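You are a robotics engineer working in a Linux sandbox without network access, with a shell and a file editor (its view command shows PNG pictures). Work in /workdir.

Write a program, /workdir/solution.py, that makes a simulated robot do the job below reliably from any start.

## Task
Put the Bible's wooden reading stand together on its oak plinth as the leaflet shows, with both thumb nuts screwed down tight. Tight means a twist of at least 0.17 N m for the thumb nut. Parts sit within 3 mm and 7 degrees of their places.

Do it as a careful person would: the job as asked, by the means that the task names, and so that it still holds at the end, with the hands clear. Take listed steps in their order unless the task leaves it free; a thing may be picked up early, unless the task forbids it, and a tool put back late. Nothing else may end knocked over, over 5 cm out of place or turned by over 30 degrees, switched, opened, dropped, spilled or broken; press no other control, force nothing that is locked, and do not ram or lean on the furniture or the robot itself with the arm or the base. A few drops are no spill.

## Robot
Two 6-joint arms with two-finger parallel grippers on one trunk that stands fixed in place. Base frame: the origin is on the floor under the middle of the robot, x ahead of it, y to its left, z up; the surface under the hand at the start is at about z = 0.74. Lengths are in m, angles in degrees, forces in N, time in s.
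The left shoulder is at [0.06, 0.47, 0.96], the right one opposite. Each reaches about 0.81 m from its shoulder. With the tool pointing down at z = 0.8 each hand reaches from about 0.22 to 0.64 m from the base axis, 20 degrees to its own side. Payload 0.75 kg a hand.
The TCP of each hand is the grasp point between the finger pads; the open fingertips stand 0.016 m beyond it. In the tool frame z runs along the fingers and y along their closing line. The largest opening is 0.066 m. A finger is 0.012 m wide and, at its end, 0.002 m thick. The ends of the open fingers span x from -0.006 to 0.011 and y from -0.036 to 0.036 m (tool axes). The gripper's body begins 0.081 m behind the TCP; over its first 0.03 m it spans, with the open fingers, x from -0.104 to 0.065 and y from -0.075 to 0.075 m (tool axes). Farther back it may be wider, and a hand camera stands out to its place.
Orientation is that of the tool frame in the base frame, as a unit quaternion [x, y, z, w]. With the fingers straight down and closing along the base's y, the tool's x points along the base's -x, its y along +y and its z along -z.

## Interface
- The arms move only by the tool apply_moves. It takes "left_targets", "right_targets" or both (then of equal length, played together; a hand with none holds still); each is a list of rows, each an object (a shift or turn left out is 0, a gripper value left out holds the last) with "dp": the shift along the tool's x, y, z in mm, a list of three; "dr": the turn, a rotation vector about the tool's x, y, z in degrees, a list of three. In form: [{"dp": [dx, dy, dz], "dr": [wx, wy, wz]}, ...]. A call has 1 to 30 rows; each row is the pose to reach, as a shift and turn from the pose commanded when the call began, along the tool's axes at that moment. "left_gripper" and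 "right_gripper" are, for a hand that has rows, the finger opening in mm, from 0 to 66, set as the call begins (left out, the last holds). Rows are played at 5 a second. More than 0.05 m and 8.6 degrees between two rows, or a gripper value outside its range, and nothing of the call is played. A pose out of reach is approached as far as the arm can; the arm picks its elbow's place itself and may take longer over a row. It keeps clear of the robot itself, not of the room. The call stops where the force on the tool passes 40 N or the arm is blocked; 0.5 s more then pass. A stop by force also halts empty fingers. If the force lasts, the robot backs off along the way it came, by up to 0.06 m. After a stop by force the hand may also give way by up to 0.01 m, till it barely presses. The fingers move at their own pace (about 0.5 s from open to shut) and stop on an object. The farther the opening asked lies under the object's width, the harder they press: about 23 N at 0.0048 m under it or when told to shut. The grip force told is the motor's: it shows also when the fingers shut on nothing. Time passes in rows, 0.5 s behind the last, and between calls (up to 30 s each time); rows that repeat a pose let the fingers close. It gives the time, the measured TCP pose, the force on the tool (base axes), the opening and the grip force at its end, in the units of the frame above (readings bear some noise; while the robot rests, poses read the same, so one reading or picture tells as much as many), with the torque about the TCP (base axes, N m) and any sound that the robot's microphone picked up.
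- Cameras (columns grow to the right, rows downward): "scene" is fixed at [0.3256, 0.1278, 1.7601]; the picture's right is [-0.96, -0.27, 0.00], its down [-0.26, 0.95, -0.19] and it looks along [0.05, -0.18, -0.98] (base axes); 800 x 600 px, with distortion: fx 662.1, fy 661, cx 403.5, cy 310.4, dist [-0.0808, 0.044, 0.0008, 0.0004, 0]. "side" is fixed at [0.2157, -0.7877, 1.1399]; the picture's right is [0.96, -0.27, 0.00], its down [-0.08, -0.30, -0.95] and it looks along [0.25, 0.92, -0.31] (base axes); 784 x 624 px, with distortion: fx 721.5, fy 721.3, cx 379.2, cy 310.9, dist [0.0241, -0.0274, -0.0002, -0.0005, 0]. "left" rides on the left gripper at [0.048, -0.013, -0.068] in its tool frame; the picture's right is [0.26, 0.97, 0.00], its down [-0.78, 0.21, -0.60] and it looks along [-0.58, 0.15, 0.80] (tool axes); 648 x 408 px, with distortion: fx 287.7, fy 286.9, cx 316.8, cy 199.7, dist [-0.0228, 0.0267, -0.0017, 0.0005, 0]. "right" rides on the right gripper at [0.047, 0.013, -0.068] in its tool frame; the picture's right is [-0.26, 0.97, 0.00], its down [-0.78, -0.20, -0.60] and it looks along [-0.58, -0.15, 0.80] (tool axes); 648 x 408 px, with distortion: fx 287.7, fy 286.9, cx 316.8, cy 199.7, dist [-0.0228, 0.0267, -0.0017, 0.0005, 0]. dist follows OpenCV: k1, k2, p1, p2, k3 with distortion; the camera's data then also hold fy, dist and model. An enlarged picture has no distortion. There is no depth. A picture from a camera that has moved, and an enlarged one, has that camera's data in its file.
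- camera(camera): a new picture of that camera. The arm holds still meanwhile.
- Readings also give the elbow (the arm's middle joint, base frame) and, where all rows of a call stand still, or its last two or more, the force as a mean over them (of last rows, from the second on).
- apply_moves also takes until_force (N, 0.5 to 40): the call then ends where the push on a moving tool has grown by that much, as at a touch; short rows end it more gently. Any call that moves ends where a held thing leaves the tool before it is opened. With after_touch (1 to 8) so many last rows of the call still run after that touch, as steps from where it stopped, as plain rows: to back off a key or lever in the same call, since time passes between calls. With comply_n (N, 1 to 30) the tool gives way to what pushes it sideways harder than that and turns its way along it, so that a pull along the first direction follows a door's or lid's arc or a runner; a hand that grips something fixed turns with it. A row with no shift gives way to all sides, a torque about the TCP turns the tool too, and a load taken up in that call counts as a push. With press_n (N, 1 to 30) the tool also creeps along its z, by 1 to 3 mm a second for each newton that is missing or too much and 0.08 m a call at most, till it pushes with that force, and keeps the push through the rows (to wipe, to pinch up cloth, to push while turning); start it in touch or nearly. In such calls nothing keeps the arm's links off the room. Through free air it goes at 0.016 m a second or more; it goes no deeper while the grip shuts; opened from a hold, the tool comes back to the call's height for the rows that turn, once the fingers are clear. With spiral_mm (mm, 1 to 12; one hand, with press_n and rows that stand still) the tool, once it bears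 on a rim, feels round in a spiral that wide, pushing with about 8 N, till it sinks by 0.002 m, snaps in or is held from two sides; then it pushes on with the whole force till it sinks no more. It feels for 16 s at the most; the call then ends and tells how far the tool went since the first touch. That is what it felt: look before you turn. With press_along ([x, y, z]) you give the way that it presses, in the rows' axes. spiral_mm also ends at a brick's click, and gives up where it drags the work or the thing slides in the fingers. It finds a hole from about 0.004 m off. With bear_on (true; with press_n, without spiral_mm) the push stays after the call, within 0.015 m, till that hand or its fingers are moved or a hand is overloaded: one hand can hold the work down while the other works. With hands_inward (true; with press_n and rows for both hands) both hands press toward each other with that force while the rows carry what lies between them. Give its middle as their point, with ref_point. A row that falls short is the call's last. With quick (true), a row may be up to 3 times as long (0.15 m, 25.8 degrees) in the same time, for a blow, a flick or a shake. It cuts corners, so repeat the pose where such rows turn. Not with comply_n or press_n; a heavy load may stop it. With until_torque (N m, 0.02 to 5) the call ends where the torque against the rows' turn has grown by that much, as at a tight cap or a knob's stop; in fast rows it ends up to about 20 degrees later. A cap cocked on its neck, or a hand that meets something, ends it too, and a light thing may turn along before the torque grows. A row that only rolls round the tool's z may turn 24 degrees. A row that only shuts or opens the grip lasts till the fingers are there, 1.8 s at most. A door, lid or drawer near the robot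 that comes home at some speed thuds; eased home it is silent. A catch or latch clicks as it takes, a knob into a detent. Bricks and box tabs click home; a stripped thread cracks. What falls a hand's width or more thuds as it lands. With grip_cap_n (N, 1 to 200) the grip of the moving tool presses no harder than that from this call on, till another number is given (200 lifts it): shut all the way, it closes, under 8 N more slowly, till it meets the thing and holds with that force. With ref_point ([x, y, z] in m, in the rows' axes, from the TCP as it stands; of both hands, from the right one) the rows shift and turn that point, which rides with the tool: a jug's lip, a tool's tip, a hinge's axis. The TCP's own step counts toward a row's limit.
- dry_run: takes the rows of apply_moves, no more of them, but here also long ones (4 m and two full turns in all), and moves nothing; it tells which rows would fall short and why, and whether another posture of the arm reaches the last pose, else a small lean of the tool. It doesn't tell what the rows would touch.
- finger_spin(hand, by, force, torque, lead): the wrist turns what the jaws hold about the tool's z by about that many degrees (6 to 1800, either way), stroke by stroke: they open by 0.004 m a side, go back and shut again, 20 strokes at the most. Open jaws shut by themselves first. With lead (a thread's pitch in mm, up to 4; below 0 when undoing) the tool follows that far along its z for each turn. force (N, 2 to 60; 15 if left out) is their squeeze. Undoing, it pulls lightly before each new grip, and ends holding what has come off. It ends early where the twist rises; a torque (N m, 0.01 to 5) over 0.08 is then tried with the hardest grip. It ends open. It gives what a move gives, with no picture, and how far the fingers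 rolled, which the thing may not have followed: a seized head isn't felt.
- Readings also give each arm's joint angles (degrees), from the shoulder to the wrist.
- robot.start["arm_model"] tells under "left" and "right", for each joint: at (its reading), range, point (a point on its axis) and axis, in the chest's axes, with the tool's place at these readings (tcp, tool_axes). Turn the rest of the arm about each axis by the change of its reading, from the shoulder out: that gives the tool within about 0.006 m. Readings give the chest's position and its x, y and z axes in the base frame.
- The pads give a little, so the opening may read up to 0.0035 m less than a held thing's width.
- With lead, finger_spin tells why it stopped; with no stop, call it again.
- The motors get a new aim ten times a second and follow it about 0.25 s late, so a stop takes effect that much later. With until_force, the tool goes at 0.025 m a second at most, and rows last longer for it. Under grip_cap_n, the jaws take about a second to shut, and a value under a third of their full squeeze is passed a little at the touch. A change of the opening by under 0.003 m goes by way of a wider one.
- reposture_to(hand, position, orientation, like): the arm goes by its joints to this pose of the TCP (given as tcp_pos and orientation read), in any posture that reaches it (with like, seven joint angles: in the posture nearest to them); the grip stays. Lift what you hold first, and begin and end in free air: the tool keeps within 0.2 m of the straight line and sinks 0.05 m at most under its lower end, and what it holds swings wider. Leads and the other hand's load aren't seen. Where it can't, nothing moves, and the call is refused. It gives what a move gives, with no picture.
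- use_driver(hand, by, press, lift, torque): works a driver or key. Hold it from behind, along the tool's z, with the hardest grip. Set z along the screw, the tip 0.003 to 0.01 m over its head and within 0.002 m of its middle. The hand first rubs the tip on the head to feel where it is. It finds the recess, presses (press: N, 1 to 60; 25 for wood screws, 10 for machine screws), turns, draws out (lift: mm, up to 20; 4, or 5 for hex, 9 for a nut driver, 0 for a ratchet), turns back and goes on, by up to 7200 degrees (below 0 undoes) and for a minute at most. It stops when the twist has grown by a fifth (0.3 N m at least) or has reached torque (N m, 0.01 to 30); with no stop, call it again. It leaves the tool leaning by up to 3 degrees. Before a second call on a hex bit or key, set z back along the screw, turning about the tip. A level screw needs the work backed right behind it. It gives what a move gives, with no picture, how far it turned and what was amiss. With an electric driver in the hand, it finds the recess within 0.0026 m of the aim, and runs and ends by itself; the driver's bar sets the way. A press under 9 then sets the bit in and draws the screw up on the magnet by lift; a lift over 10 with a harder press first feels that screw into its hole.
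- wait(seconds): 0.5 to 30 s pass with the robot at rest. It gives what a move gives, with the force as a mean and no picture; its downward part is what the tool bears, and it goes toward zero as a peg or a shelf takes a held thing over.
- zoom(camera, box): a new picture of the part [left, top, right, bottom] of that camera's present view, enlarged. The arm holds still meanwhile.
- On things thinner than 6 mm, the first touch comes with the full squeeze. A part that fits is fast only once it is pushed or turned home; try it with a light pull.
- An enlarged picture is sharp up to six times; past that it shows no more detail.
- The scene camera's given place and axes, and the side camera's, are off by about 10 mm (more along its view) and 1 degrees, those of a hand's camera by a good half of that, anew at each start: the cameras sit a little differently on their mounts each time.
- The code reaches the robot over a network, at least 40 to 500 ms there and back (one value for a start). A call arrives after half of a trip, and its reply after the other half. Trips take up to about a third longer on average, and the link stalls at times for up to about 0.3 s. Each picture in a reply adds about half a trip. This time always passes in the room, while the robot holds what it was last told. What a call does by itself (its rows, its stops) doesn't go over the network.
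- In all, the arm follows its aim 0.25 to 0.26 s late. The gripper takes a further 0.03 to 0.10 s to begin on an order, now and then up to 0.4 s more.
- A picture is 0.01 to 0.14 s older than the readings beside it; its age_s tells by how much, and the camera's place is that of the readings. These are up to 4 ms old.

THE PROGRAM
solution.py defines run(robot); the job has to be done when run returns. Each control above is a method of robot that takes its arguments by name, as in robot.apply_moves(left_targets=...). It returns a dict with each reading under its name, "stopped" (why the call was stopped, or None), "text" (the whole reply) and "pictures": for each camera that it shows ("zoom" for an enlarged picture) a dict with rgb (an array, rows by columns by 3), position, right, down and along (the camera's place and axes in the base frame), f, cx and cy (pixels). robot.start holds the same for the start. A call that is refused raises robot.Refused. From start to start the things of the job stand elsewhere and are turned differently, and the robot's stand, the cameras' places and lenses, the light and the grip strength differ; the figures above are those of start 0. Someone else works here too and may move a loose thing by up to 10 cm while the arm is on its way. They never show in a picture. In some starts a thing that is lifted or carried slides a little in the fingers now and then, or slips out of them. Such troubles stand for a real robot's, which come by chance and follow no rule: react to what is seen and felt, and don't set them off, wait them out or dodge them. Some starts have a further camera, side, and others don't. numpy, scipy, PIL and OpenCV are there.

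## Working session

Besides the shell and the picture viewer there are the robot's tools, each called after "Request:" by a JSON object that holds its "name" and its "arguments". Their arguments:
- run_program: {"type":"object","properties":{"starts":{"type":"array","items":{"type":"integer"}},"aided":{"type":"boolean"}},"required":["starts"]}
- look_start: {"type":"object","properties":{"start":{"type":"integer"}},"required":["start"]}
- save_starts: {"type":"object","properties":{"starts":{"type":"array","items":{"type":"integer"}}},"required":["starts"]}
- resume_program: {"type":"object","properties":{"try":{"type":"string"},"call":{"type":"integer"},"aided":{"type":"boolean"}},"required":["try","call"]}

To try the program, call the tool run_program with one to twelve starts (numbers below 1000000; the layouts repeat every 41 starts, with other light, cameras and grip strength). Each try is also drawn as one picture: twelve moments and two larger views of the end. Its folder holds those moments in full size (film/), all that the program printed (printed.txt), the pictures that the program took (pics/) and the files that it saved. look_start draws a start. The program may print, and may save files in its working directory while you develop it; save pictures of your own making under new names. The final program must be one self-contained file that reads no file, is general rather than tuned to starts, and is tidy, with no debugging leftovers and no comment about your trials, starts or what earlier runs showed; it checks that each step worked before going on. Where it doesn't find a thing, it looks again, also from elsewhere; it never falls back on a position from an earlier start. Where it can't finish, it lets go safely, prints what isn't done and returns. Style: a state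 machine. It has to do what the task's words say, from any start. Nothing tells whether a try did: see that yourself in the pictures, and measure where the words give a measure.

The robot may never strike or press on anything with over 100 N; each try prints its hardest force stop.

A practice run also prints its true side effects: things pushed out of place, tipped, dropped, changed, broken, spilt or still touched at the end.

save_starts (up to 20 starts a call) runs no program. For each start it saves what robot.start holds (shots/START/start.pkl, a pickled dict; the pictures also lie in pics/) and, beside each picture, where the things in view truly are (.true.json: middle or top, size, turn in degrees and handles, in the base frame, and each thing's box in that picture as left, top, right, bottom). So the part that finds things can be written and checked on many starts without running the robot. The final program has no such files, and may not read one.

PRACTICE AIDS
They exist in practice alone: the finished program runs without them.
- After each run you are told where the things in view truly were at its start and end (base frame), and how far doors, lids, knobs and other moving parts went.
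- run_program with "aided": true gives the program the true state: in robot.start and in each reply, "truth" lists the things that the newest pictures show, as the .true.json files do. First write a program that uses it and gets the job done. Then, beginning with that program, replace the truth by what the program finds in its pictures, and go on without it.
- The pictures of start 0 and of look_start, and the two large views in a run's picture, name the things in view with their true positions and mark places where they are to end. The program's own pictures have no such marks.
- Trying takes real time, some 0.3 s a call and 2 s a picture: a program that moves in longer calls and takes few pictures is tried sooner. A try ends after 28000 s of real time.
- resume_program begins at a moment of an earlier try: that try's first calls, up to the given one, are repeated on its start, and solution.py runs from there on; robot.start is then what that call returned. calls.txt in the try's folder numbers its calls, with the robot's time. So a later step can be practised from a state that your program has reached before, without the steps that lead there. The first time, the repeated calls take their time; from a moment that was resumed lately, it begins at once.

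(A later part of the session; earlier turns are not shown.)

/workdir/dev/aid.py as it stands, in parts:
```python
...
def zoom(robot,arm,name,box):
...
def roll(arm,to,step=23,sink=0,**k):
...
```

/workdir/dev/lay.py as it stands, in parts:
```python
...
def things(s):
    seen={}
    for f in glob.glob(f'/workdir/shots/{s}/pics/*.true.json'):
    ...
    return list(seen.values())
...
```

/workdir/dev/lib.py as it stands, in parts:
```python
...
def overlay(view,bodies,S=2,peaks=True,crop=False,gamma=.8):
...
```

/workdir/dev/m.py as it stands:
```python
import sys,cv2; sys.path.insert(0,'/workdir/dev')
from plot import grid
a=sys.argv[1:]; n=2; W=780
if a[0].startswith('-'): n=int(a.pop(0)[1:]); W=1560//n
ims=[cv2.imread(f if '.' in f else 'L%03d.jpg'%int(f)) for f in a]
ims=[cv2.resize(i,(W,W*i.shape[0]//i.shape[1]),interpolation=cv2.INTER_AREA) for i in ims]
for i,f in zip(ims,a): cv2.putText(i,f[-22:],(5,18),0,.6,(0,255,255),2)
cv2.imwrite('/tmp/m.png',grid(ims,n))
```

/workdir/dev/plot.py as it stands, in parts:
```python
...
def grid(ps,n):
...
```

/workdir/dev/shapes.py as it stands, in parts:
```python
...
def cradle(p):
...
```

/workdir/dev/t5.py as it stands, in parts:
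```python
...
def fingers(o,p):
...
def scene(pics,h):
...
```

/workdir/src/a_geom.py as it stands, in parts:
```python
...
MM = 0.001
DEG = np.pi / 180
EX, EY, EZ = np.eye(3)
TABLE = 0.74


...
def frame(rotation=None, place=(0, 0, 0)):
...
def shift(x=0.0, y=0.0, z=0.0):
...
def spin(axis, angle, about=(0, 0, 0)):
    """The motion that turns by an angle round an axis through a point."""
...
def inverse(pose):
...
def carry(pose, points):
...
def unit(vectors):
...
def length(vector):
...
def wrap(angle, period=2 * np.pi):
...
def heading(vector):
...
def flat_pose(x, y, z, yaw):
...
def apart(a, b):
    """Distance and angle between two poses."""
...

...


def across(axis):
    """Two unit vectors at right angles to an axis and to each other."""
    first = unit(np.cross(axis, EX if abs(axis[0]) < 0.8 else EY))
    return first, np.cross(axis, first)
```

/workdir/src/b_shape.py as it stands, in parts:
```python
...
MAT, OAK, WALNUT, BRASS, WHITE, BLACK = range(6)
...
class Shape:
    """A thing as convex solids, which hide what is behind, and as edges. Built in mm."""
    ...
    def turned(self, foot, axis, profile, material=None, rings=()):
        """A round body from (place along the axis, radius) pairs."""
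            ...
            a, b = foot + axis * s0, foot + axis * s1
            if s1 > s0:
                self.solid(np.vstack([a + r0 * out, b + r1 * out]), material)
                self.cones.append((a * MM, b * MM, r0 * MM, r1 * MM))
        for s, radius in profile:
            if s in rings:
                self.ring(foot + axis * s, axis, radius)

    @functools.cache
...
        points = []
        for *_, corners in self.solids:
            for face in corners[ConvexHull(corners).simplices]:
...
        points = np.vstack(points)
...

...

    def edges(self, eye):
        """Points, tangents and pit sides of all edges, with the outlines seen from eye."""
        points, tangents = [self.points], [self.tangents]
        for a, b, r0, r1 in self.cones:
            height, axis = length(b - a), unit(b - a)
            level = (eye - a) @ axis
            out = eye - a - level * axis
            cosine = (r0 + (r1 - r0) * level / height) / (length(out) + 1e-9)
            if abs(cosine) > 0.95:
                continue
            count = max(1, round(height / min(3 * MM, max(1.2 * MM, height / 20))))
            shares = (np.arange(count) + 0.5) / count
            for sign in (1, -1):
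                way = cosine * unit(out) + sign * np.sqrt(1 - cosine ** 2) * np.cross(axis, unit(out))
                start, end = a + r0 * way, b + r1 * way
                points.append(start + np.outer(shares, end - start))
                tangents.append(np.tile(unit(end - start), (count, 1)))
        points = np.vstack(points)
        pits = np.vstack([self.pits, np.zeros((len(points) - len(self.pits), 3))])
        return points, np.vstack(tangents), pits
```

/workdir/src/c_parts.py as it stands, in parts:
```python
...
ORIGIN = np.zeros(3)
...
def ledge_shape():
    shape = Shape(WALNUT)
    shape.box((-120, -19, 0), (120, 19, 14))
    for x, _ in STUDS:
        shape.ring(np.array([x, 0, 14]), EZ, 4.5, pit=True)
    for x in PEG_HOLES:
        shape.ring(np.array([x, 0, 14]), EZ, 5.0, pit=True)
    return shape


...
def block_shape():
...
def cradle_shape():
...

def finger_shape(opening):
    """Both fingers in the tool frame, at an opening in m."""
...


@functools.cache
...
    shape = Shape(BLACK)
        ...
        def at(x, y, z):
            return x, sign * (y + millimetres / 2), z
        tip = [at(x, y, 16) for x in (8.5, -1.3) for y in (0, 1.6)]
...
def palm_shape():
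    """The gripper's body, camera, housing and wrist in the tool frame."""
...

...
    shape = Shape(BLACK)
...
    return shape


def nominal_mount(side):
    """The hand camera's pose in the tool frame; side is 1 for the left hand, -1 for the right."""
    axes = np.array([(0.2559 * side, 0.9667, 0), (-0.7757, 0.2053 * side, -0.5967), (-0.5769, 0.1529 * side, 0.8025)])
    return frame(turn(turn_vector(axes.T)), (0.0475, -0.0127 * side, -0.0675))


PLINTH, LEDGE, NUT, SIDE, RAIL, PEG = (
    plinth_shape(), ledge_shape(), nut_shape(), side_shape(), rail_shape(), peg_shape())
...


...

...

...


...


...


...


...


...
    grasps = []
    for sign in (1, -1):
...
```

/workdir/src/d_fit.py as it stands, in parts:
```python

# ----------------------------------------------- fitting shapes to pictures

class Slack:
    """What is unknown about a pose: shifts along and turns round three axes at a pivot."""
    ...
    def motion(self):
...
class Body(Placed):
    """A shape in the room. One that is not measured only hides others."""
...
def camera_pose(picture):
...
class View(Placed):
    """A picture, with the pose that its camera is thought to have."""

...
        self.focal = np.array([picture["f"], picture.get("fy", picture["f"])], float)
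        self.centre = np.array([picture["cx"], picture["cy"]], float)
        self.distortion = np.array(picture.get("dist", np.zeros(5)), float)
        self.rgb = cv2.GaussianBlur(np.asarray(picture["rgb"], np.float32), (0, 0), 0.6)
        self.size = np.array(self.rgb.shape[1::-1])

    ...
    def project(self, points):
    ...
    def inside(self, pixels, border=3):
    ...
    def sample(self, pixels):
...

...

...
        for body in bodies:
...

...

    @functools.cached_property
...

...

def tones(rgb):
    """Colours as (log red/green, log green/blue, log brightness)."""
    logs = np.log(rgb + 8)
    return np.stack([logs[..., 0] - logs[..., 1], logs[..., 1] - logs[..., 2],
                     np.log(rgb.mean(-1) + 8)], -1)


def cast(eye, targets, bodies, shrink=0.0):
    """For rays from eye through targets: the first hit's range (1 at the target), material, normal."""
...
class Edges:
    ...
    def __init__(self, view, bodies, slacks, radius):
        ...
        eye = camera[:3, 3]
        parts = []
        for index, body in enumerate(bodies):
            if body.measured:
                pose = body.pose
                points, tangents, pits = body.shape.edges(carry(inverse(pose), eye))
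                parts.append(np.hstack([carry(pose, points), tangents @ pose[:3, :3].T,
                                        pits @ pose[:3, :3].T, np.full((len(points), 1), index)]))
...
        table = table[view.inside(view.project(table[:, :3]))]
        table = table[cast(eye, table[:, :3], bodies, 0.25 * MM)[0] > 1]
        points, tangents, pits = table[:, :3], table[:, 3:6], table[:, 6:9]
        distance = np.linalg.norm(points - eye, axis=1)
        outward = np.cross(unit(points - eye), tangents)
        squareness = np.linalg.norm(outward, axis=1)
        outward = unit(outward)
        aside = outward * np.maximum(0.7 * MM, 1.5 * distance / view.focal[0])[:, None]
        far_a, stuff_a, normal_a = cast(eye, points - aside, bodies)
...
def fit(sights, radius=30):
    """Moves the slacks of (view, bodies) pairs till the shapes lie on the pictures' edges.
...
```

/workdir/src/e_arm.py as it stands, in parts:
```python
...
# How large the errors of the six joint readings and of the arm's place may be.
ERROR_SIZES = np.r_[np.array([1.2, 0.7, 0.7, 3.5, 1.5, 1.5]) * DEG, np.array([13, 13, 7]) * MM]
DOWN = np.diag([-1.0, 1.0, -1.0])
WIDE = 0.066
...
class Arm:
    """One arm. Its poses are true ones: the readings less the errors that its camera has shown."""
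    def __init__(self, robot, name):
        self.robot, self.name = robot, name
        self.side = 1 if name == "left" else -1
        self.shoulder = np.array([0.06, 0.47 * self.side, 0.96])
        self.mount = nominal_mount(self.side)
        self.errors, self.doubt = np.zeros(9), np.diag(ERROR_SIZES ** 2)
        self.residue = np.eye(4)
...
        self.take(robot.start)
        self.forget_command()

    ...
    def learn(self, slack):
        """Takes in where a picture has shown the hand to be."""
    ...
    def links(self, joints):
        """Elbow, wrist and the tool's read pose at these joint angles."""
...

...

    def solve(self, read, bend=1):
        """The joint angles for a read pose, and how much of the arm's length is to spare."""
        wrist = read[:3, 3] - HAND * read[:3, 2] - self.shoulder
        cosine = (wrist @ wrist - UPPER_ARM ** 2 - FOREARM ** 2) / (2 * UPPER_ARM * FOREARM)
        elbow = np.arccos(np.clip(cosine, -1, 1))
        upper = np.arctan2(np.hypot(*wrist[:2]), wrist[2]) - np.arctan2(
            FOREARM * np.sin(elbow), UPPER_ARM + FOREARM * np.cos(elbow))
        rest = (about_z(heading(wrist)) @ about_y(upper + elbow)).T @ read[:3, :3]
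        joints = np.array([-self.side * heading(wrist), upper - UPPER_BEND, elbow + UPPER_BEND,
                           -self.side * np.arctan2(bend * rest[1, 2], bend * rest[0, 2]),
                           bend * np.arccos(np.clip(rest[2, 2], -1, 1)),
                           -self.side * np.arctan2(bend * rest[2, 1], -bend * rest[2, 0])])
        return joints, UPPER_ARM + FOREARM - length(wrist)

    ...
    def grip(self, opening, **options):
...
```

View /tmp/m.png

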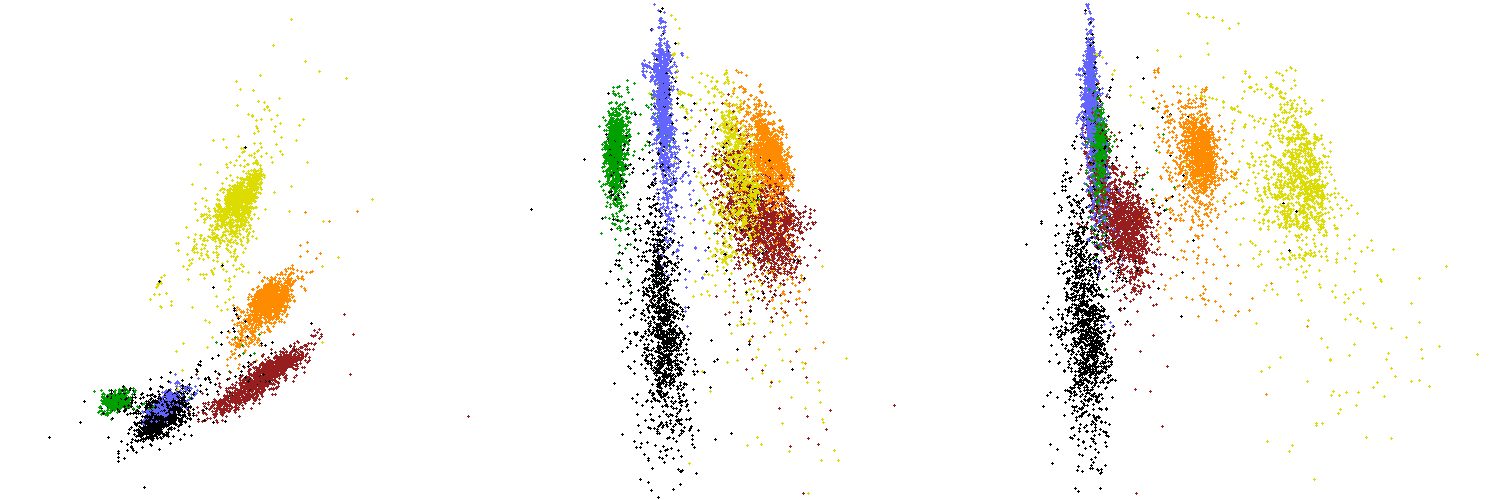

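```bash
cd /workdir; python3 - <<'E'
import re
s=open('src/b_shape.py').read()
a=s.index('    @functools.cached_property\n    def cloud'); b=s.index('    def edges(self, eye)')
s=s[:a]+'''    @functools.cache
    def skin(self, spacing=2 * MM):
        """Points all over the faces of the solids."""
        points = []
        for *_, corners in self.solids:
            for face in corners[ConvexHull(corners).simplices]:
                sides = np.linalg.norm(np.roll(face, 1, axis=0) - np.roll(face, 2, axis=0), axis=1)
                apex, a, b = np.roll(face, -sides.argmin(), axis=0)
                base = np.linspace(a, b, 2 + int(sides.min() / spacing))
                points.append(np.linspace(base, apex, 2 + int(sides.max() / spacing)).reshape(-1, 3))
        points = np.vstack(points)
        return points[np.unique(np.round(points / (0.7 * spacing)), axis=0, return_index=True)[1]]

    def distance(self, points):
        """About how far the nearest of these points lies outside the solids."""
        return min((points @ planes[:, :3].T + planes[:, 3]).max(1).min() for planes, *_ in self.solids)

'''+s[b:]
open('src/b_shape.py','w').write(s)
s=open('src/c_parts.py').read()
s=s.replace("EZ, 3.7, pit=True)","EZ, 4.5, pit=True)").replace("EZ, 4.3, pit=True)","EZ, 5.0, pit=True)")
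s=s.replace('''def finger_shape(opening):
    """Both fingers in the tool frame, at an opening in m."""''','''def finger_shape(opening):
    """Both fingers in the tool frame, at an opening in m."""
    return fingers_apart(round(opening / MM * 2) / 2)


@functools.cache
def fingers_apart(millimetres):''').replace("y + opening / MM / 2","y + millimetres / 2")
s=s.replace('''def nominal_mount(side):''','''def link_shape():
    shape = Shape(BLACK)
    shape.turned(ORIGIN, EZ, [(-45, 45), (345, 45)])
    return shape


def nominal_mount(side):''').replace("BLOCK, CRADLE, PALM = block_shape(), cradle_shape(), palm_shape()","BLOCK, CRADLE, PALM, LINK = block_shape(), cradle_shape(), palm_shape(), link_shape()")
s+='''

# ------------------------------------------------------------------ grasps

class Grasp:
    """A pose of the tool in a part's frame, given by where the fingertips' middle goes (mm)."""

    def __init__(self, tips, approach, closing, width, cost, room=9, off_axis=3.5):
        rotation = np.array([np.cross(closing, approach), closing, approach]).T
        self.pose = frame(rotation, (np.asarray(tips, float) - rotation @ (off_axis, 0, 16)) * MM)
        self.width, self.cost = width * MM, cost
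        self.opening = min(width + 2 * room, 66) * MM


def leaning(degrees, way):
    """The direction that leans from straight down towards a level one."""
    return np.sin(degrees * DEG) * way - np.cos(degrees * DEG) * EZ


def plinth_grasps():
    return [Grasp((end * 105.7, y, 10), leaning(tilt, EY), sign * EX, 28.7, abs(tilt) / 20 + abs(y) / 40, room=3.5)
            for end in (1, -1) for y in (-2, 20, 42) for tilt in range(-48, 49, 12) for sign in (1, -1)]


def ledge_grasps():
    return [Grasp((x, 0, 2.8 + abs(tilt) / 12), leaning(tilt, EX), EY, 38, abs(tilt) / 15 + abs(x) / 15, off_axis=0)
            for x in (0, -20, 20) for tilt in range(-45, 46, 15)]


def nut_grasps():
    upright = [Grasp((0, 0, 4.5), -EZ, EY, 24, 0, off_axis=0)]
    slanted = [Grasp(9.5 * EZ + 4 * leaning(tilt, EX), leaning(tilt, EX), EY, 24, 1 + min(abs(tilt), 180 - abs(tilt)) / 20)
               for tilt in (-135, -155, 180, 155, 135, -90, 90, -45, -25, 25, 45)]
    return upright + slanted


def side_grasps():
    spots = [(-38, 30), (-15, 32), (-13, 52), (15, 35), (15, 55), (22, 74), (22, 90), (42, 50), (42, 75), (44, 98)]
    grasps = []
    for sign in (1, -1):
        for y, z in spots:
            for tilt in range(-180, 180, 12):
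                way = leaning(tilt, EY)
                cost = np.hypot(y - 10, (z - 60) / 2) / 25 + min(abs(tilt), 60) / 60
                grasps.append(Grasp((0, y, z) + 8 * way, way, sign * EX, 12, cost, room=10))
        for face in (1, -1):
            for tilt in range(-40, 41, 20):
                way = face * np.cos(tilt * DEG) * EX + np.sin(tilt * DEG) * EZ
                tips = (face * (3.5 - abs(tilt) / 14), 32.85, 88 + tilt / 10)
                grasps.append(Grasp(tips, way, sign * EY, 44.3, 4 + abs(tilt) / 20, room=3))
    return [grasp for grasp in grasps if PALM.distance(carry(inverse(grasp.pose), SIDE.skin(6 * MM))) > 7 * MM]


def rail_grasps():
    return [Grasp((x, 0, abs(tilt) / 12 - depth), leaning(tilt, EX), EY, 16, cost + abs(tilt) / 20 + abs(x) / 20, room=8)
            for x in (0, -30, 30, -65, 65) for tilt in range(-45, 46, 15) for depth, cost in ((9, 0), (5.5, 0.5))]


def peg_grasps():
    body = [Grasp(height * EZ + depth * leaning(tilt, EX), leaning(tilt, EX), EY, 12.8,
                  cost + abs(abs(tilt) - 30) / 40, room=8)
            for tilt in (0, 20, 35, 48, 58, 75, 90, 110, 130, -20, -35, -48, -58, -75, -90, -110, -130)
            for height, depth, cost in ((22.5, 6, 0), (21, 3.5, 1))]
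    head = [Grasp(51.5 * EZ + 5 * leaning(tilt, EX), leaning(tilt, EX), EY, 12.8, 3 + abs(tilt) / 60, room=8)
            for tilt in (0, 20, 35, 48, 60, 90, -20, -35, -48, -60, -90)]
    return body + head


def turns(axis, count):
    return [spin(axis, 2 * np.pi * k / count) for k in range(count)]


def lying(axis, degrees, height):
    return shift(z=height * MM) @ spin(axis, degrees * DEG)


class Kind:
    """A kind of thing: its grasps, the turns that leave it alike, and the ways it can rest."""

    def __init__(self, name, shape, grasps=(), alike=(np.eye(4),), rests=(np.eye(4),), entry=0, seen_from_above=False):
        self.name, self.shape, self.grasps, self.alike, self.rests = name, shape, grasps, alike, rests
        self.entry = entry * MM  # how far above its place it first meets its counterpart
        self.seen_from_above = seen_from_above  # whether it shows past the hand that holds it


plinth_kind = Kind("plinth", PLINTH, plinth_grasps())
ledge_kind = Kind("ledge bar", LEDGE, ledge_grasps(), turns(EZ, 2), entry=26, seen_from_above=True)
nut_kind = Kind("thumb nut", NUT, nut_grasps(), turns(EZ, 12), [np.eye(4), lying(EX, 180, 15)], entry=4.5)
side_kind = Kind("notched side", SIDE, side_grasps(), entry=12, seen_from_above=True,
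                 rests=[lying(EY, way, 6) @ shift(z=-0.06) for way in (90, -90)])
rail_kind = Kind("round rail", RAIL, rail_grasps(), [a @ b for a in turns(EX, 24) for b in turns(EZ, 2)],
                 [lying(EX, 0, 8)], entry=20, seen_from_above=True)
peg_kind = Kind("page peg", PEG, peg_grasps(), turns(EZ, 24), [lying(EY, 90, 6.4) @ shift(z=-0.029)], entry=12)
block_kind, cradle_kind = Kind("parts block", BLOCK), Kind("rail cradle", CRADLE)

BLOCK_SEATS = ([(side_kind, shift(x * MM, 0, 6 * MM)) for x in (65, 5)]
               + [(peg_kind, shift(-60 * MM, y * MM, 6 * MM)) for y in (28, -28)])
CRADLE_SEATS = [(rail_kind, shift(0, y * MM, 20 * MM)) for y in (-48, 0, 48)]
NEEDED = {plinth_kind: 1, ledge_kind: 1, nut_kind: 2, side_kind: 2, rail_kind: 3, peg_kind: 2}
'''
open('src/c_parts.py','w').write(s)
s=open('src/d_fit.py').read()
s=s.replace('''    def __init__(self, picture, guess=None, slacks=()):
        self.told = camera_pose(picture)
        super().__init__(self.told if guess is None else guess, slacks)
''','''    def __init__(self, picture, guess=None, slacks=(), mat=None):
        super().__init__(camera_pose(picture) if guess is None else guess, slacks)
        self.mat = mat
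''')
s=s.replace('''

def tones(rgb):''','''
    def read(self, image, points, outside):
        """The values of an image of this view at points in the room."""
        pixels = self.project(points)
        u, v = np.moveaxis(np.clip(pixels.round().astype(int), 0, self.size - 1), -1, 0)
        return np.where(self.inside(pixels, 0), image[v, u], outside)

    def covered(self, bodies, border=0):
        """Where the picture shows these bodies."""
        mask = np.zeros(self.size[::-1], np.uint8)
        for body in bodies:
            placing = inverse(self.pose) @ body.pose
            for *_, corners in body.shape.solids:
                local = carry(placing, corners)
                if local[:, 2].max() > 0.005:
                    cv2.fillConvexPoly(mask, cv2.convexHull(self.pixels(local).round().astype(np.int32)), 1)
        return grown(mask, border) > 0

    def mat_tone(self):
        """The mat's colour: the least red of the large areas on the table."""
        xs, ys = np.meshgrid(np.arange(0.3, 0.7, 0.004), np.arange(-0.6, 0.4, 0.004))
        pixels = self.project(np.stack([xs, ys, np.full_like(xs, TABLE)], -1))
        tone = tones(self.sample(pixels))[self.inside(pixels)]
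        tone = tone[tone[:, 2] > np.percentile(tone[:, 2], 75) - 0.6]
        middle = np.median(tone[tone[:, 0] <= np.percentile(tone[:, 0], 20)], axis=0)
        for _ in range(5):
            spread = np.linalg.norm((tone - middle)[:, :2], axis=1)
            middle = np.median(tone[spread <= max(0.04, np.percentile(spread, 5))], axis=0)
        return middle

    @functools.cached_property
    def materials(self):
        """Each pixel's material, by its hue round the grey point beside the mat's colour."""
        tone = tones(self.rgb) - self.mat
        red, yellow = tone[..., 0] - 0.12, tone[..., 1] + 0.045
        hue, strength = np.arctan2(yellow, red) / DEG, np.hypot(red, yellow)
        grey = np.where(tone[..., 2] > -0.4, WHITE, BLACK)
        return np.select([strength < 0.06, (hue > 112) | (hue < -165), strength < np.where(grey == BLACK, 0.13, 0.08),
                          hue > 67, hue > 43, hue > -20], [grey, MAT, grey, BRASS, OAK, WALNUT], grey)

    def colour_match(self, body, others):
        """The share of a body's picture that has its colour."""
        eye = self.pose[:3, 3]
        points = carry(body.pose, body.shape.skin(4 * MM))[::1 + len(body.shape.skin(4 * MM)) // 400]
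        points = points[cast(eye, points, others)[0] > 1]
        found = self.read(self.materials, points, -1)
        return float(np.sum(found == body.shape.material) / (np.sum(found >= 0) + 1e-9))


def grown(image, radius):
    return cv2.dilate(image, cv2.getStructuringElement(cv2.MORPH_ELLIPSE, (2 * radius + 1,) * 2))


def tones(rgb):''',1)
s=s.replace('''        table = np.vstack(parts)
''','''        table = np.vstack(parts + [np.zeros((0, 10))])
''')
open('src/d_fit.py','w').write(s)
s=open('src/e_arm.py').read()
s=s.replace("TABLE = 0.74\n","")
s=s.replace("np.full(3, 7 * MM)]","np.array([13, 13, 7]) * MM]")
s=s.replace("        self.residue = np.eye(4)\n","        self.residue = np.eye(4)\n        self.mat = None\n")
s=s.replace('''    def solve(self, read, bend=1):''','''    def bodies(self, slacks=(), margin=3 * MM):
        """The arm as bodies that hide things; the fingers come first."""
        elbow, wrist, _ = self.links(self.joints + self.errors[:6])
        bodies = [Body(finger_shape(self.opening), self.pose, slacks, False, margin),
                  Body(PALM, self.pose, slacks, False, 3 * margin)]
        for a, b in ((self.shoulder, elbow), (elbow, wrist)):
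            axes = np.array([*across(unit(b - a)), unit(b - a)]).T
            bodies.append(Body(LINK, frame(axes, a + self.errors[6:]), measured=False))
        return bodies

    def solve(self, read, bend=1):''')
open('src/e_arm.py','w').write(s)
s=open('src/a_geom.py').read()
s=s.replace("EX, EY, EZ = np.eye(3)\n","EX, EY, EZ = np.eye(3)\nTABLE = 0.74\n")
s=s.replace('''def across(axis):''','''def backed(pose, distance):
    """A tool pose drawn back along the fingers."""
    return pose @ shift(z=-distance)


def across(axis):''')
open('src/a_geom.py','w').write(s)
E
cat > src/f_world.py <<'E'


# ------------------------------------------------------------------- world

ON_TABLE = ((3, 3, 0), (0, 0, 1.5))
IN_SEAT = ((1.5, 1.5, 0.5), (1, 1, 1))
IN_HAND = ((2.5, 0.5, 2.5), (1, 3.5, 1))
ASKEW = ((4, 4, 4), (4, 4, 4))


class Thing:
    """A thing on the table, or carried by a hand or by another thing."""

    def __init__(self, kind, pose):
        self.kind, self.shape = kind, kind.shape
        self.carrier, self.local, self.freedom = None, pose, ON_TABLE
        self.support, self.seen, self.colour = 0.0, 0.0, 0.0

    @property
    def pose(self):
        return self.local if self.carrier is None else self.carrier.pose @ self.local

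    @property
    def shown(self):
        """Whether the last look bore it out."""
        return self.seen > 6 and self.support > 0.45 and self.colour > 0.3

    def put(self, pose):
        self.local = pose if self.carrier is None else inverse(self.carrier.pose) @ pose

    def attach(self, carrier, freedom):
        """From now on it moves with the carrier, and is that unsure (mm, degrees) along the carrier's axes."""
        pose = self.pose
        self.carrier, self.freedom = carrier, freedom
        self.put(pose)

    def slack(self, widen=1):
        millimetres, degrees = np.array(self.freedom) * widen
        if self.carrier is None:
            return Slack(self.pose[:3, 3], millimetres, degrees)
        pivot = carry(self.carrier.pose, (0, 0, 0.008)) if isinstance(self.carrier, Arm) else self.pose[:3, 3]
        return Slack(pivot, millimetres, degrees, self.carrier.pose[:3, :3])

    def points(self, spacing=2 * MM):
        return carry(self.pose, self.shape.skin(spacing))


class World:
    """The arms and the things, kept in step with what the cameras show."""

    def __init__(self, robot):
        self.robot = robot
        self.arms = self.left, self.right = Arm(robot, "left"), Arm(robot, "right")
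        self.things = []
        self.scene, self.scene_error, self.scene_known = None, np.eye(4), False

    def other(self, arm):
        return self.left if arm is self.right else self.right

    def all(self, kind):
        return [thing for thing in self.things if thing.kind is kind]

    def load(self, arm):
        return next((thing for thing in self.things if thing.carrier is arm), None)

    def scene_view(self):
        picture = self.robot.camera(camera="scene")["pictures"]["scene"]
        self.scene = View(picture, self.scene_error @ camera_pose(picture))
        self.scene.mat = self.scene.mat_tone()
        return self.scene

    def close_view(self, point, half):
        """An enlarged picture of the scene camera round a point, if that is in its field."""
        size, middle = self.scene.size, self.scene.project(point)
        if not self.scene.inside(middle):
            return None
        halves = size / size.min() * half * self.scene.focal[0] / length(point - self.scene.pose[:3, 3])
        halves = np.clip(halves, size / 12, size / 2)
        middle = np.clip(middle, halves, size - halves)
        box = [int(value) for value in (*(middle - halves), *(middle + halves))]
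        picture = self.robot.zoom(camera="scene", box=box)["pictures"]["zoom"]
        return View(picture, self.scene_error @ camera_pose(picture), mat=self.scene.mat)

    def hand_view(self, arm):
        picture = arm.picture()
        return View(picture, arm.pose @ arm.mount, mat=arm.mat)

    def hiding(self, arm=None, slacks=None):
        """The parts of both arms that may hide things from a hand's camera or from the scene camera."""
        bodies = []
        for each in self.arms:
            chain = slacks[each] if slacks else ()
            bodies += each.bodies(chain, 1.2 * MM)[:1] if each is arm else each.bodies(chain)
        return bodies

    def calibrate(self, arm):
        """Finds the hand camera's place on its mount from the outlines of the fingers."""
        pictures = []
        for opening in (0.02, WIDE):
            arm.grip(opening)
            pictures.append((arm.picture(), finger_shape(arm.opening)))
        arm.mat = View(pictures[-1][0]).mat_tone()
        mount = nominal_mount(arm.side)
        for start in [ORIGIN] + [sign * 1.5 * axis for axis in np.eye(3) for sign in (1, -1)]:
            slack = Slack(mount[:3, 3], np.array([4.5, 3.5, 6.5]), 0.5)
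            slack.value[:3] = start
            sights = [(View(picture, mount, [slack]), [Body(shape, np.eye(4))]) for picture, shape in pictures]
            fit(sights, 60)
            if min(bodies[0].support for _, bodies in sights) > 0.7:
                arm.mount = sights[0][0].pose
                return True
        return False

    def calibrate_scene(self, anchors):
        """Finds the scene camera's height and lean from things that are known to lie on the table."""
        views = [self.close_view(thing.pose[:3, 3], 0.16) for thing in anchors]
        error = Slack(self.scene.pose[:3, 3], np.array([8, 8, 14]), np.array([0.8, 0.8, 0.1]))
        slacks = {thing: [Slack(thing.pose[:3, 3], np.array([20, 20, 0]), np.array([0, 0, 2]))]
                  for thing in self.things if thing.carrier is None}
        bodies = {thing: Body(thing.shape, thing.pose, slacks[thing.carrier or thing]) for thing in self.things}
        for view in views:
            view.slacks = [error]
        fit([(view, list(bodies.values()) + self.hiding()) for view in views], 12)
        self.scene_known = all(bodies[thing].support > 0.5 for thing in anchors)
        if self.scene_known:
            self.scene_error = error.motion() @ self.scene_error
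            self.scene.guess = error.motion() @ self.scene.guess
            for thing in slacks:
                thing.put(bodies[thing].pose)

    def look(self, arm, target=None, above=False, radius=24):
        """Corrects the hand and all that its camera shows; tells whether the target was borne out.

        With above, the scene camera's picture of the target is taken in as well.
        """
        views = [self.hand_view(arm)]
        if above and self.scene_known:
            views += filter(None, [self.close_view(target.pose[:3, 3], 0.17)])
        needed = [thing for thing in (target, self.load(arm)) if thing]
        for widen in (1, 3):
            slacks, bodies = self.match(arm, views, radius * widen ** 0.7, dict.fromkeys(needed, widen))
            if all(thing.shown or thing.seen < 6 for thing in needed):
                break
        shown = [thing for thing in bodies if thing.shown]
        if sum(thing.seen for thing in shown if thing.carrier is not arm) > 25:
            for each in self.arms:
                if each is arm or self.load(each) in shown:
                    each.learn(slacks[each][0])
        for thing in shown:
            thing.local = thing.local @ inverse(bodies[thing].guess) @ slacks[thing][0].motion() @ bodies[thing].guess
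        self.view = views[0]
        return target is None or target.shown

    def match(self, arm, views, radius, widened):
        """Fits all things that are near to the views, and once more without those that do not fit."""
        eye = views[0].pose[:3, 3]
        near = [thing for thing in self.things if any(
            view.inside(view.project(thing.points(10 * MM)), -10).any() for view in views)]
        doubted = [thing for thing in near if thing not in widened
                   and np.linalg.norm(thing.points(10 * MM) - eye, axis=1).min() > 0.16 + 1.3 * (eye[2] - TABLE)]
        for thing in self.things:
            thing.support = thing.seen = thing.colour = 0.0
        for _ in range(2):
            slacks = {None: [], **{each: [each.slack()] for each in self.arms}}
            for thing in sorted(self.things, key=lambda thing: isinstance(thing.carrier, Thing)):
                slacks[thing] = [thing.slack(widened.get(thing, 1))] + slacks[thing.carrier]
            bodies = {thing: Body(thing.shape, thing.pose, slacks[thing], thing not in doubted) for thing in near}
            views[0].slacks = slacks[arm]
            sights = [(view, list(bodies.values()) + self.hiding(arm if view is views[0] else None, slacks))
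                      for view in views]
            fit(sights, int(radius))
            measured = [thing for thing in near if thing not in doubted]
            for thing in measured:
                body = bodies[thing]
                thing.support, thing.seen = body.support, body.seen
                thing.colour = max(view.colour_match(body, [b for b in shown if b is not body]) for view, shown in sights)
            wrong = [thing for thing in measured if thing.seen > 12 and not thing.shown and thing not in widened]
            if not wrong:
                break
            doubted += wrong
        views[0].guess, views[0].slacks, self.sights = views[0].guess, slacks[arm], sights
        return slacks, bodies
E
cat > src/g_find.py <<'E'


# ---------------------------------------------------------- finding things

WORK_MIDDLE, WORK_HALVES = np.array([0.46, -0.08]), np.array([0.28, 0.5])


def sightings(view, known, shape, rest, middle, halves, level):
    """Poses at which the picture, laid flat on the table, shows the shape's outline in its colour."""
    skin = carry(rest, shape.skin())
    size = np.linalg.norm(skin[:, :2], axis=1).max()
    step = np.clip(size / 12, 1.2 * MM, 3 * MM)
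    border, ring = int(size / step) + 5, int(round(6 * MM / step))
    counts = (halves / step).astype(int) + border
    xs, ys = np.meshgrid(*(m + step * np.arange(-n, n + 1) for m, n in zip(middle, counts)), indexing="ij")
    ground = np.stack([xs, ys, np.full_like(xs, level + 0.6 * skin[:, 2].max())], -1)
    credit = np.where(view.covered(known, 1) | (view.materials == BLACK), 0.3, view.materials == shape.material)
    flat = view.read(credit, ground, 0.3).astype(np.float32)
    best, yaws = np.zeros_like(flat), np.zeros_like(flat)
    for yaw in np.arange(0, 2 * np.pi if shape is SIDE else np.pi, 4 * DEG) if size > 0.02 else [0]:
        outline = np.zeros((2 * border + 1,) * 2, np.uint8)
        outline[tuple((carry(spin(EZ, yaw), skin)[:, :2] / step).round().astype(int).T + border)] = 1
        outline = cv2.morphologyEx(outline, cv2.MORPH_CLOSE, np.ones((3, 3), np.uint8))
        around = grown(outline, ring) - outline
        score = cv2.filter2D(flat, -1, (outline / outline.sum() - around / around.sum()).astype(np.float32))
        yaws[score > best], best = yaw, np.maximum(score, best)
    best, found = best[border:-border, border:-border], []
    xs, ys, yaws = (grid[border:-border, border:-border] for grid in (xs, ys, yaws))
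    while best.max() > 0.27 and len(found) < 7:
        k = np.unravel_index(best.argmax(), best.shape)
        found.append((float(best[k]), flat_pose(xs[k], ys[k], level, yaws[k])))
        offsets = carry(inverse(found[-1][1]), np.stack([xs, ys, xs], -1))[..., :2]
        best[np.all(np.abs(offsets) < np.abs(skin[:, :2]).max(0) + 4 * MM, axis=-1)] = 0
    return found


def has_bore(view, pose):
    """Whether a nut at this pose shows a dark hole, which a cap or a lid does not."""
    top = carry(pose, (0, 0, 7.5 * MM)) + 7.5 * MM * EZ
    angles = np.arange(12) * np.pi / 6
    out = np.stack([np.cos(angles), np.sin(angles), 0 * angles], -1) * MM
    light = tones(view.rgb)[..., 2]
    hole, face = (view.read(light, top + radius * out, 0) for radius in (1.8, 6))
    return np.median(face) - np.percentile(hole, 20) > 0.2


class Finder:
    """Looks for things in a view, and adds those that its edges and colours bear out to the world."""

    def __init__(self, world, view, arm=None):
        self.world, self.view, self.arm = world, view, arm

    def known(self):
        return [Body(thing.shape, thing.pose, measured=False) for thing in self.world.things] + self.world.hiding(self.arm)

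    def nearer(self, point, shape):
        half = max(0.05, 1.2 * np.ptp(shape.skin(), axis=0).max() / 2)
        return self.view if self.arm else self.world.close_view(point, half) or self.view

    def rate(self, view, shape, pose, freedom, seats=()):
        """Fits a shape, with what may be seated on it, to the view; gives a mark and the pose."""
        slack = Slack(pose[:3, 3], *np.array(freedom))
        bodies = [Body(each, pose @ seat, [slack]) for each, seat in [(shape, np.eye(4)), *seats]]
        others = self.known()
        radius = 12 * MM * view.focal[0] / length(pose[:3, 3] - view.pose[:3, 3])
        fit([(view, bodies + others)], int(np.clip(radius, 10, 40)))
        seen = sum(body.seen for body in bodies)
        support = sum(body.seen * body.support for body in bodies) / (seen + 4)
        colour = view.colour_match(bodies[0], bodies[1:] + others)
        if colour < 0.4 or (shape is NUT and not has_bore(view, bodies[0].pose)):
            return 0.0, pose
        return support, bodies[0].pose

    def find(self, kind, count=1, middle=WORK_MIDDLE, halves=WORK_HALVES, level=TABLE, freedom=((5, 5, 0), (0, 0, 4))):
        seats = [(each.shape, seat) for each, seat in BLOCK_SEATS] if kind is block_kind else []
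        options = sorted(((score, flat) for rest in kind.rests for score, flat in
                          sightings(self.view, self.known(), kind.shape, rest, middle, halves, level)),
                         key=lambda option: -option[0])
        found, tried = [], []
        for _, flat in options:
            if len(found) == count or any(apart(flat, each)[0] < 12 * MM for each in tried) and kind is not side_kind:
                continue
            tried.append(flat)
            view = self.nearer(flat[:3, 3], kind.shape)
            ways = turns(EZ, 2 if kind in (plinth_kind, block_kind, peg_kind) else 1)
            mark, pose = max((self.rate(view, kind.shape, flat @ way @ rest, freedom, seats)
                              for rest in kind.rests for way in ways), key=lambda rated: rated[0])
            if mark > 0.5:
                found.append(Thing(kind, pose))
                self.world.things.append(found[-1])
        return found

    def fill(self, holder, seats):
        """Adds what stands in the seats of the block or the cradle."""
        view = self.nearer(holder.pose[:3, 3] + 0.03 * EZ, RAIL)
        for kind, seat in seats:
            taken = any(apart(thing.pose, holder.pose @ seat)[0] < 15 * MM for thing in self.world.all(kind))
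            if not taken and len(self.world.all(kind)) < NEEDED[kind]:
                mark, pose = self.rate(view, kind.shape, holder.pose @ seat, ((2.5, 2.5, 0), (0, 0, 1)))
                if mark > 0.4:
                    self.world.things.append(Thing(kind, pose))
                    self.world.things[-1].attach(holder, IN_SEAT)

    def take_stock(self):
        """Finds all that is still missing, as far as this view shows it."""
        world = self.world
        for kind, seats in ((plinth_kind, []), (block_kind, BLOCK_SEATS), (cradle_kind, CRADLE_SEATS)):
            for holder in world.all(kind) or self.find(kind):
                if any(len(world.all(each)) < NEEDED[each] for each, _ in seats):
                    self.fill(holder, seats)
        for kind in (ledge_kind, rail_kind, nut_kind):
            if len(world.all(kind)) < NEEDED[kind]:
                self.find(kind, NEEDED[kind] - len(world.all(kind)))


# ------------------------------------------------------------- free space

CELL = 2 * MM
MAP_CORNER, MAP_SIZE = np.array([0.08, -0.9]), np.array([440, 840])
CELL_PLACES = np.stack(np.meshgrid(*(corner + CELL * np.arange(count) for corner, count in zip(MAP_CORNER, MAP_SIZE)),
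                                   indexing="ij"), -1)


def cells(points):
    return tuple(np.clip(np.round((points[..., :2] - MAP_CORNER) / CELL).astype(int), 0, MAP_SIZE - 1).T)


def footprint(points, margin):
    mask = np.zeros(MAP_SIZE, np.uint8)
    mask[cells(points)] = 1
    return grown(mask, int(margin / CELL)) > 0


class Clutter:
    """Everything on the table that is not part of the job, as what is left where no view shows the mat."""

    LEVELS = np.arange(0.002, 0.25, 0.01)

    def __init__(self):
        self.filled = np.ones((len(self.LEVELS), *(MAP_SIZE // 2)), bool)
        self.floor, self.heights = np.zeros(MAP_SIZE, bool), np.zeros(MAP_SIZE, np.float32)

    def carve(self, view, things, hiding):
        eye = view.pose[:3, 3]
        known = view.covered([Body(thing.shape, thing.pose) for thing in things], 3)
        free = ((view.materials == MAT) | known) & ~view.covered(hiding, 2)
        free = cv2.erode(cv2.medianBlur(free.astype(np.uint8), 5), np.ones((2, 2), np.uint8)) > 0
        places = CELL_PLACES[::2, ::2]
        for filled, level in zip(self.filled, self.LEVELS):
            points = np.c_[places[filled], np.full(filled.sum(), TABLE + level)]
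            steep = eye[2] - points[:, 2] > 0.45 * np.linalg.norm(points[:, :2] - eye[:2], axis=1)
            filled[filled] = ~(view.read(free, points, False) & steep)
        blocked = cv2.morphologyEx(self.filled[0].astype(np.uint8), cv2.MORPH_OPEN, np.ones((3, 3), np.uint8))
        heights = np.minimum(0.01 * (1 + np.cumprod(self.filled, axis=0).sum(0)),
                             0.1 + 2 * CELL * cv2.distanceTransform(blocked, cv2.DIST_L2, 3)) * blocked
        heights[:int(np.median(np.argmin(blocked, axis=0)[blocked.min(0) == 0])) + 4] = 0
        self.floor = np.kron(blocked == 0, np.ones((2, 2), bool))
        self.heights = np.kron(heights, np.ones((2, 2))).astype(np.float32)
E
sed -i 's/\[a-h\]_/[a-z]_/' dev/lib.py
cat > dev/t12.py <<'E'
from lib import *
from lay import things
import time
class Rb:
    def __init__(s,st): s.start=st
    def camera(s,camera): return {'pictures':s.start['pictures']}
NM={'plinth':'oak plinth'}
ims=[]
for s in map(int,sys.argv[1:]):
    t0=time.time(); st=pickle.load(open(f'/workdir/shots/{s}/start.pkl','rb')); w=World(Rb(st)); w.close_view=lambda p,h:None
    v=w.scene_view(); Finder(w,v).take_stock(); T=things(s); o=''
    P=w.all(plinth_kind); off=P[0].pose[:2,3]-[t for t in T if t['name']=='oak plinth'][0]['centre'][:2] if P else 0
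    for k in (plinth_kind,block_kind,cradle_kind,ledge_kind,nut_kind,side_kind,rail_kind,peg_kind):
        tt=[t for t in T if t['name']==NM.get(k.name,k.name)]
        for th in w.all(k):
            if not tt: continue
            t=min(tt,key=lambda t:length(th.pose[:2,3]-off-t['centre'][:2])); d=length(th.pose[:2,3]-off-t['centre'][:2])
            a=wrap(heading(th.pose[:3,0])-t['yaw']*DEG,2*np.pi if k in(plinth_kind,block_kind,side_kind) else np.pi)/DEG
            if d>.016 or (abs(a)>4 and k not in(nut_kind,peg_kind)): o+=' WRONG %s %.0f %.0f'%(k.name,d/MM,a)
        if len(w.all(k))<NEEDED.get(k,1): o+=' -%d %s'%(NEEDED.get(k,1)-len(w.all(k)),k.name.split()[-1])
    print(s,'%.1fs'%(time.time()-t0),o)
    cols=np.array([(0,160,0),(0,140,255),(30,30,150),(0,255,255),(255,255,255),(0,0,0)],np.uint8)
    im=cv2.addWeighted(cols[v.materials],.35,overlay(v,[Body(t.shape,t.pose) for t in w.things],S=1),.65,0); cv2.imwrite('/tmp/d%d.png'%s,im)
E
cd dev; time python3 t12.py $(seq 0 39)
```

```text
0 4.7s  WRONG rail cradle 386 17 -1 rail -2 peg
1 4.0s  -1 cradle
2 4.3s  -1 nut
3 4.1s  WRONG rail cradle 11 89 -2 rail
4 3.6s  -1 block -2 side -2 peg
5 4.4s  WRONG rail cradle 15 -89 -1 nut -2 rail -1 peg
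6 3.7s  -1 block -1 cradle WRONG ledge bar 29 -1 -2 side -2 rail -2 peg
7 3.8s  -1 rail
8 2.4s 
9 2.8s 
10 3.6s  -1 nut
11 3.9s  -1 nut
12 3.8s  -1 block WRONG ledge bar 34 1 -2 side -2 peg
13 3.6s  -1 block -1 cradle -1 bar -2 nut -2 side -2 peg
14 3.4s  -1 block -2 side -2 peg
15 2.7s  -2 peg
16 2.7s 
17 3.9s  -1 nut -1 rail
18 3.9s  WRONG round rail 28 -0
19 3.9s  -1 block -2 side -1 rail -2 peg
20 3.5s  -1 block WRONG rail cradle 156 10 -2 side -2 rail -2 peg
21 4.0s  -1 plinth WRONG rail cradle 19 0 WRONG ledge bar 19 0 WRONG thumb nut 18 -29 WRONG thumb nut 19 87 WRONG notched side 18 1 WRONG notched side 18 1 WRONG round rail 19 -0 WRONG round rail 18 -0 -1 rail WRONG page peg 19 0 WRONG page peg 19 0
22 4.7s  WRONG rail cradle 23 -89 -1 bar -1 nut -2 rail
23 5.1s  -1 block -1 cradle -2 nut -2 side -2 peg
24 4.0s 
25 4.3s  -1 peg
26 4.1s 
27 4.9s  -1 bar -1 nut
28 3.7s  -1 cradle WRONG ledge bar 592 -7 WRONG thumb nut 540 9 -1 peg
29 4.1s  -1 block WRONG rail cradle 16 -90 WRONG ledge bar 58 0 -2 side -2 rail -2 peg
30 3.8s  -1 block -1 cradle -1 bar -2 side -2 peg
31 3.8s  -1 block WRONG rail cradle 8 90 -2 side -3 rail -2 peg
32 4.3s  WRONG plinth 0 89 WRONG parts block 59 -0 WRONG rail cradle 59 -1 WRONG ledge bar 52 -1 WRONG thumb nut 54 -25 WRONG thumb nut 54 34 WRONG notched side 58 -1 WRONG notched side 59 -0 WRONG round rail 58 -1 WRONG round rail 58 -1 -1 rail WRONG page peg 26 -0 -1 peg
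33 4.3s  -1 cradle
34 3.6s  -1 block -1 cradle WRONG ledge bar 547 -7 WRONG thumb nut 526 38 -2 side -2 rail -2 peg
35 4.2s  -1 block -1 cradle -2 side -1 rail -2 peg
36 4.7s  -1 cradle -1 peg
37 5.2s  -1 cradle -1 nut WRONG round rail 23 1
38 3.9s  -1 block -1 cradle -1 bar -1 nut -2 side WRONG round rail 110 -2 -2 peg
39 3.9s 
real	2m42.654s
user	2m39.083s
sys	0m2.842s
```

```bash
cd /workdir/dev; python3 m.py -3 /tmp/d28.png /tmp/d34.png /tmp/d32.png /tmp/d4.png /tmp/d14.png /tmp/d19.png /tmp/d3.png /tmp/d1.png /tmp/d21.png
```

```text
(no output)
```

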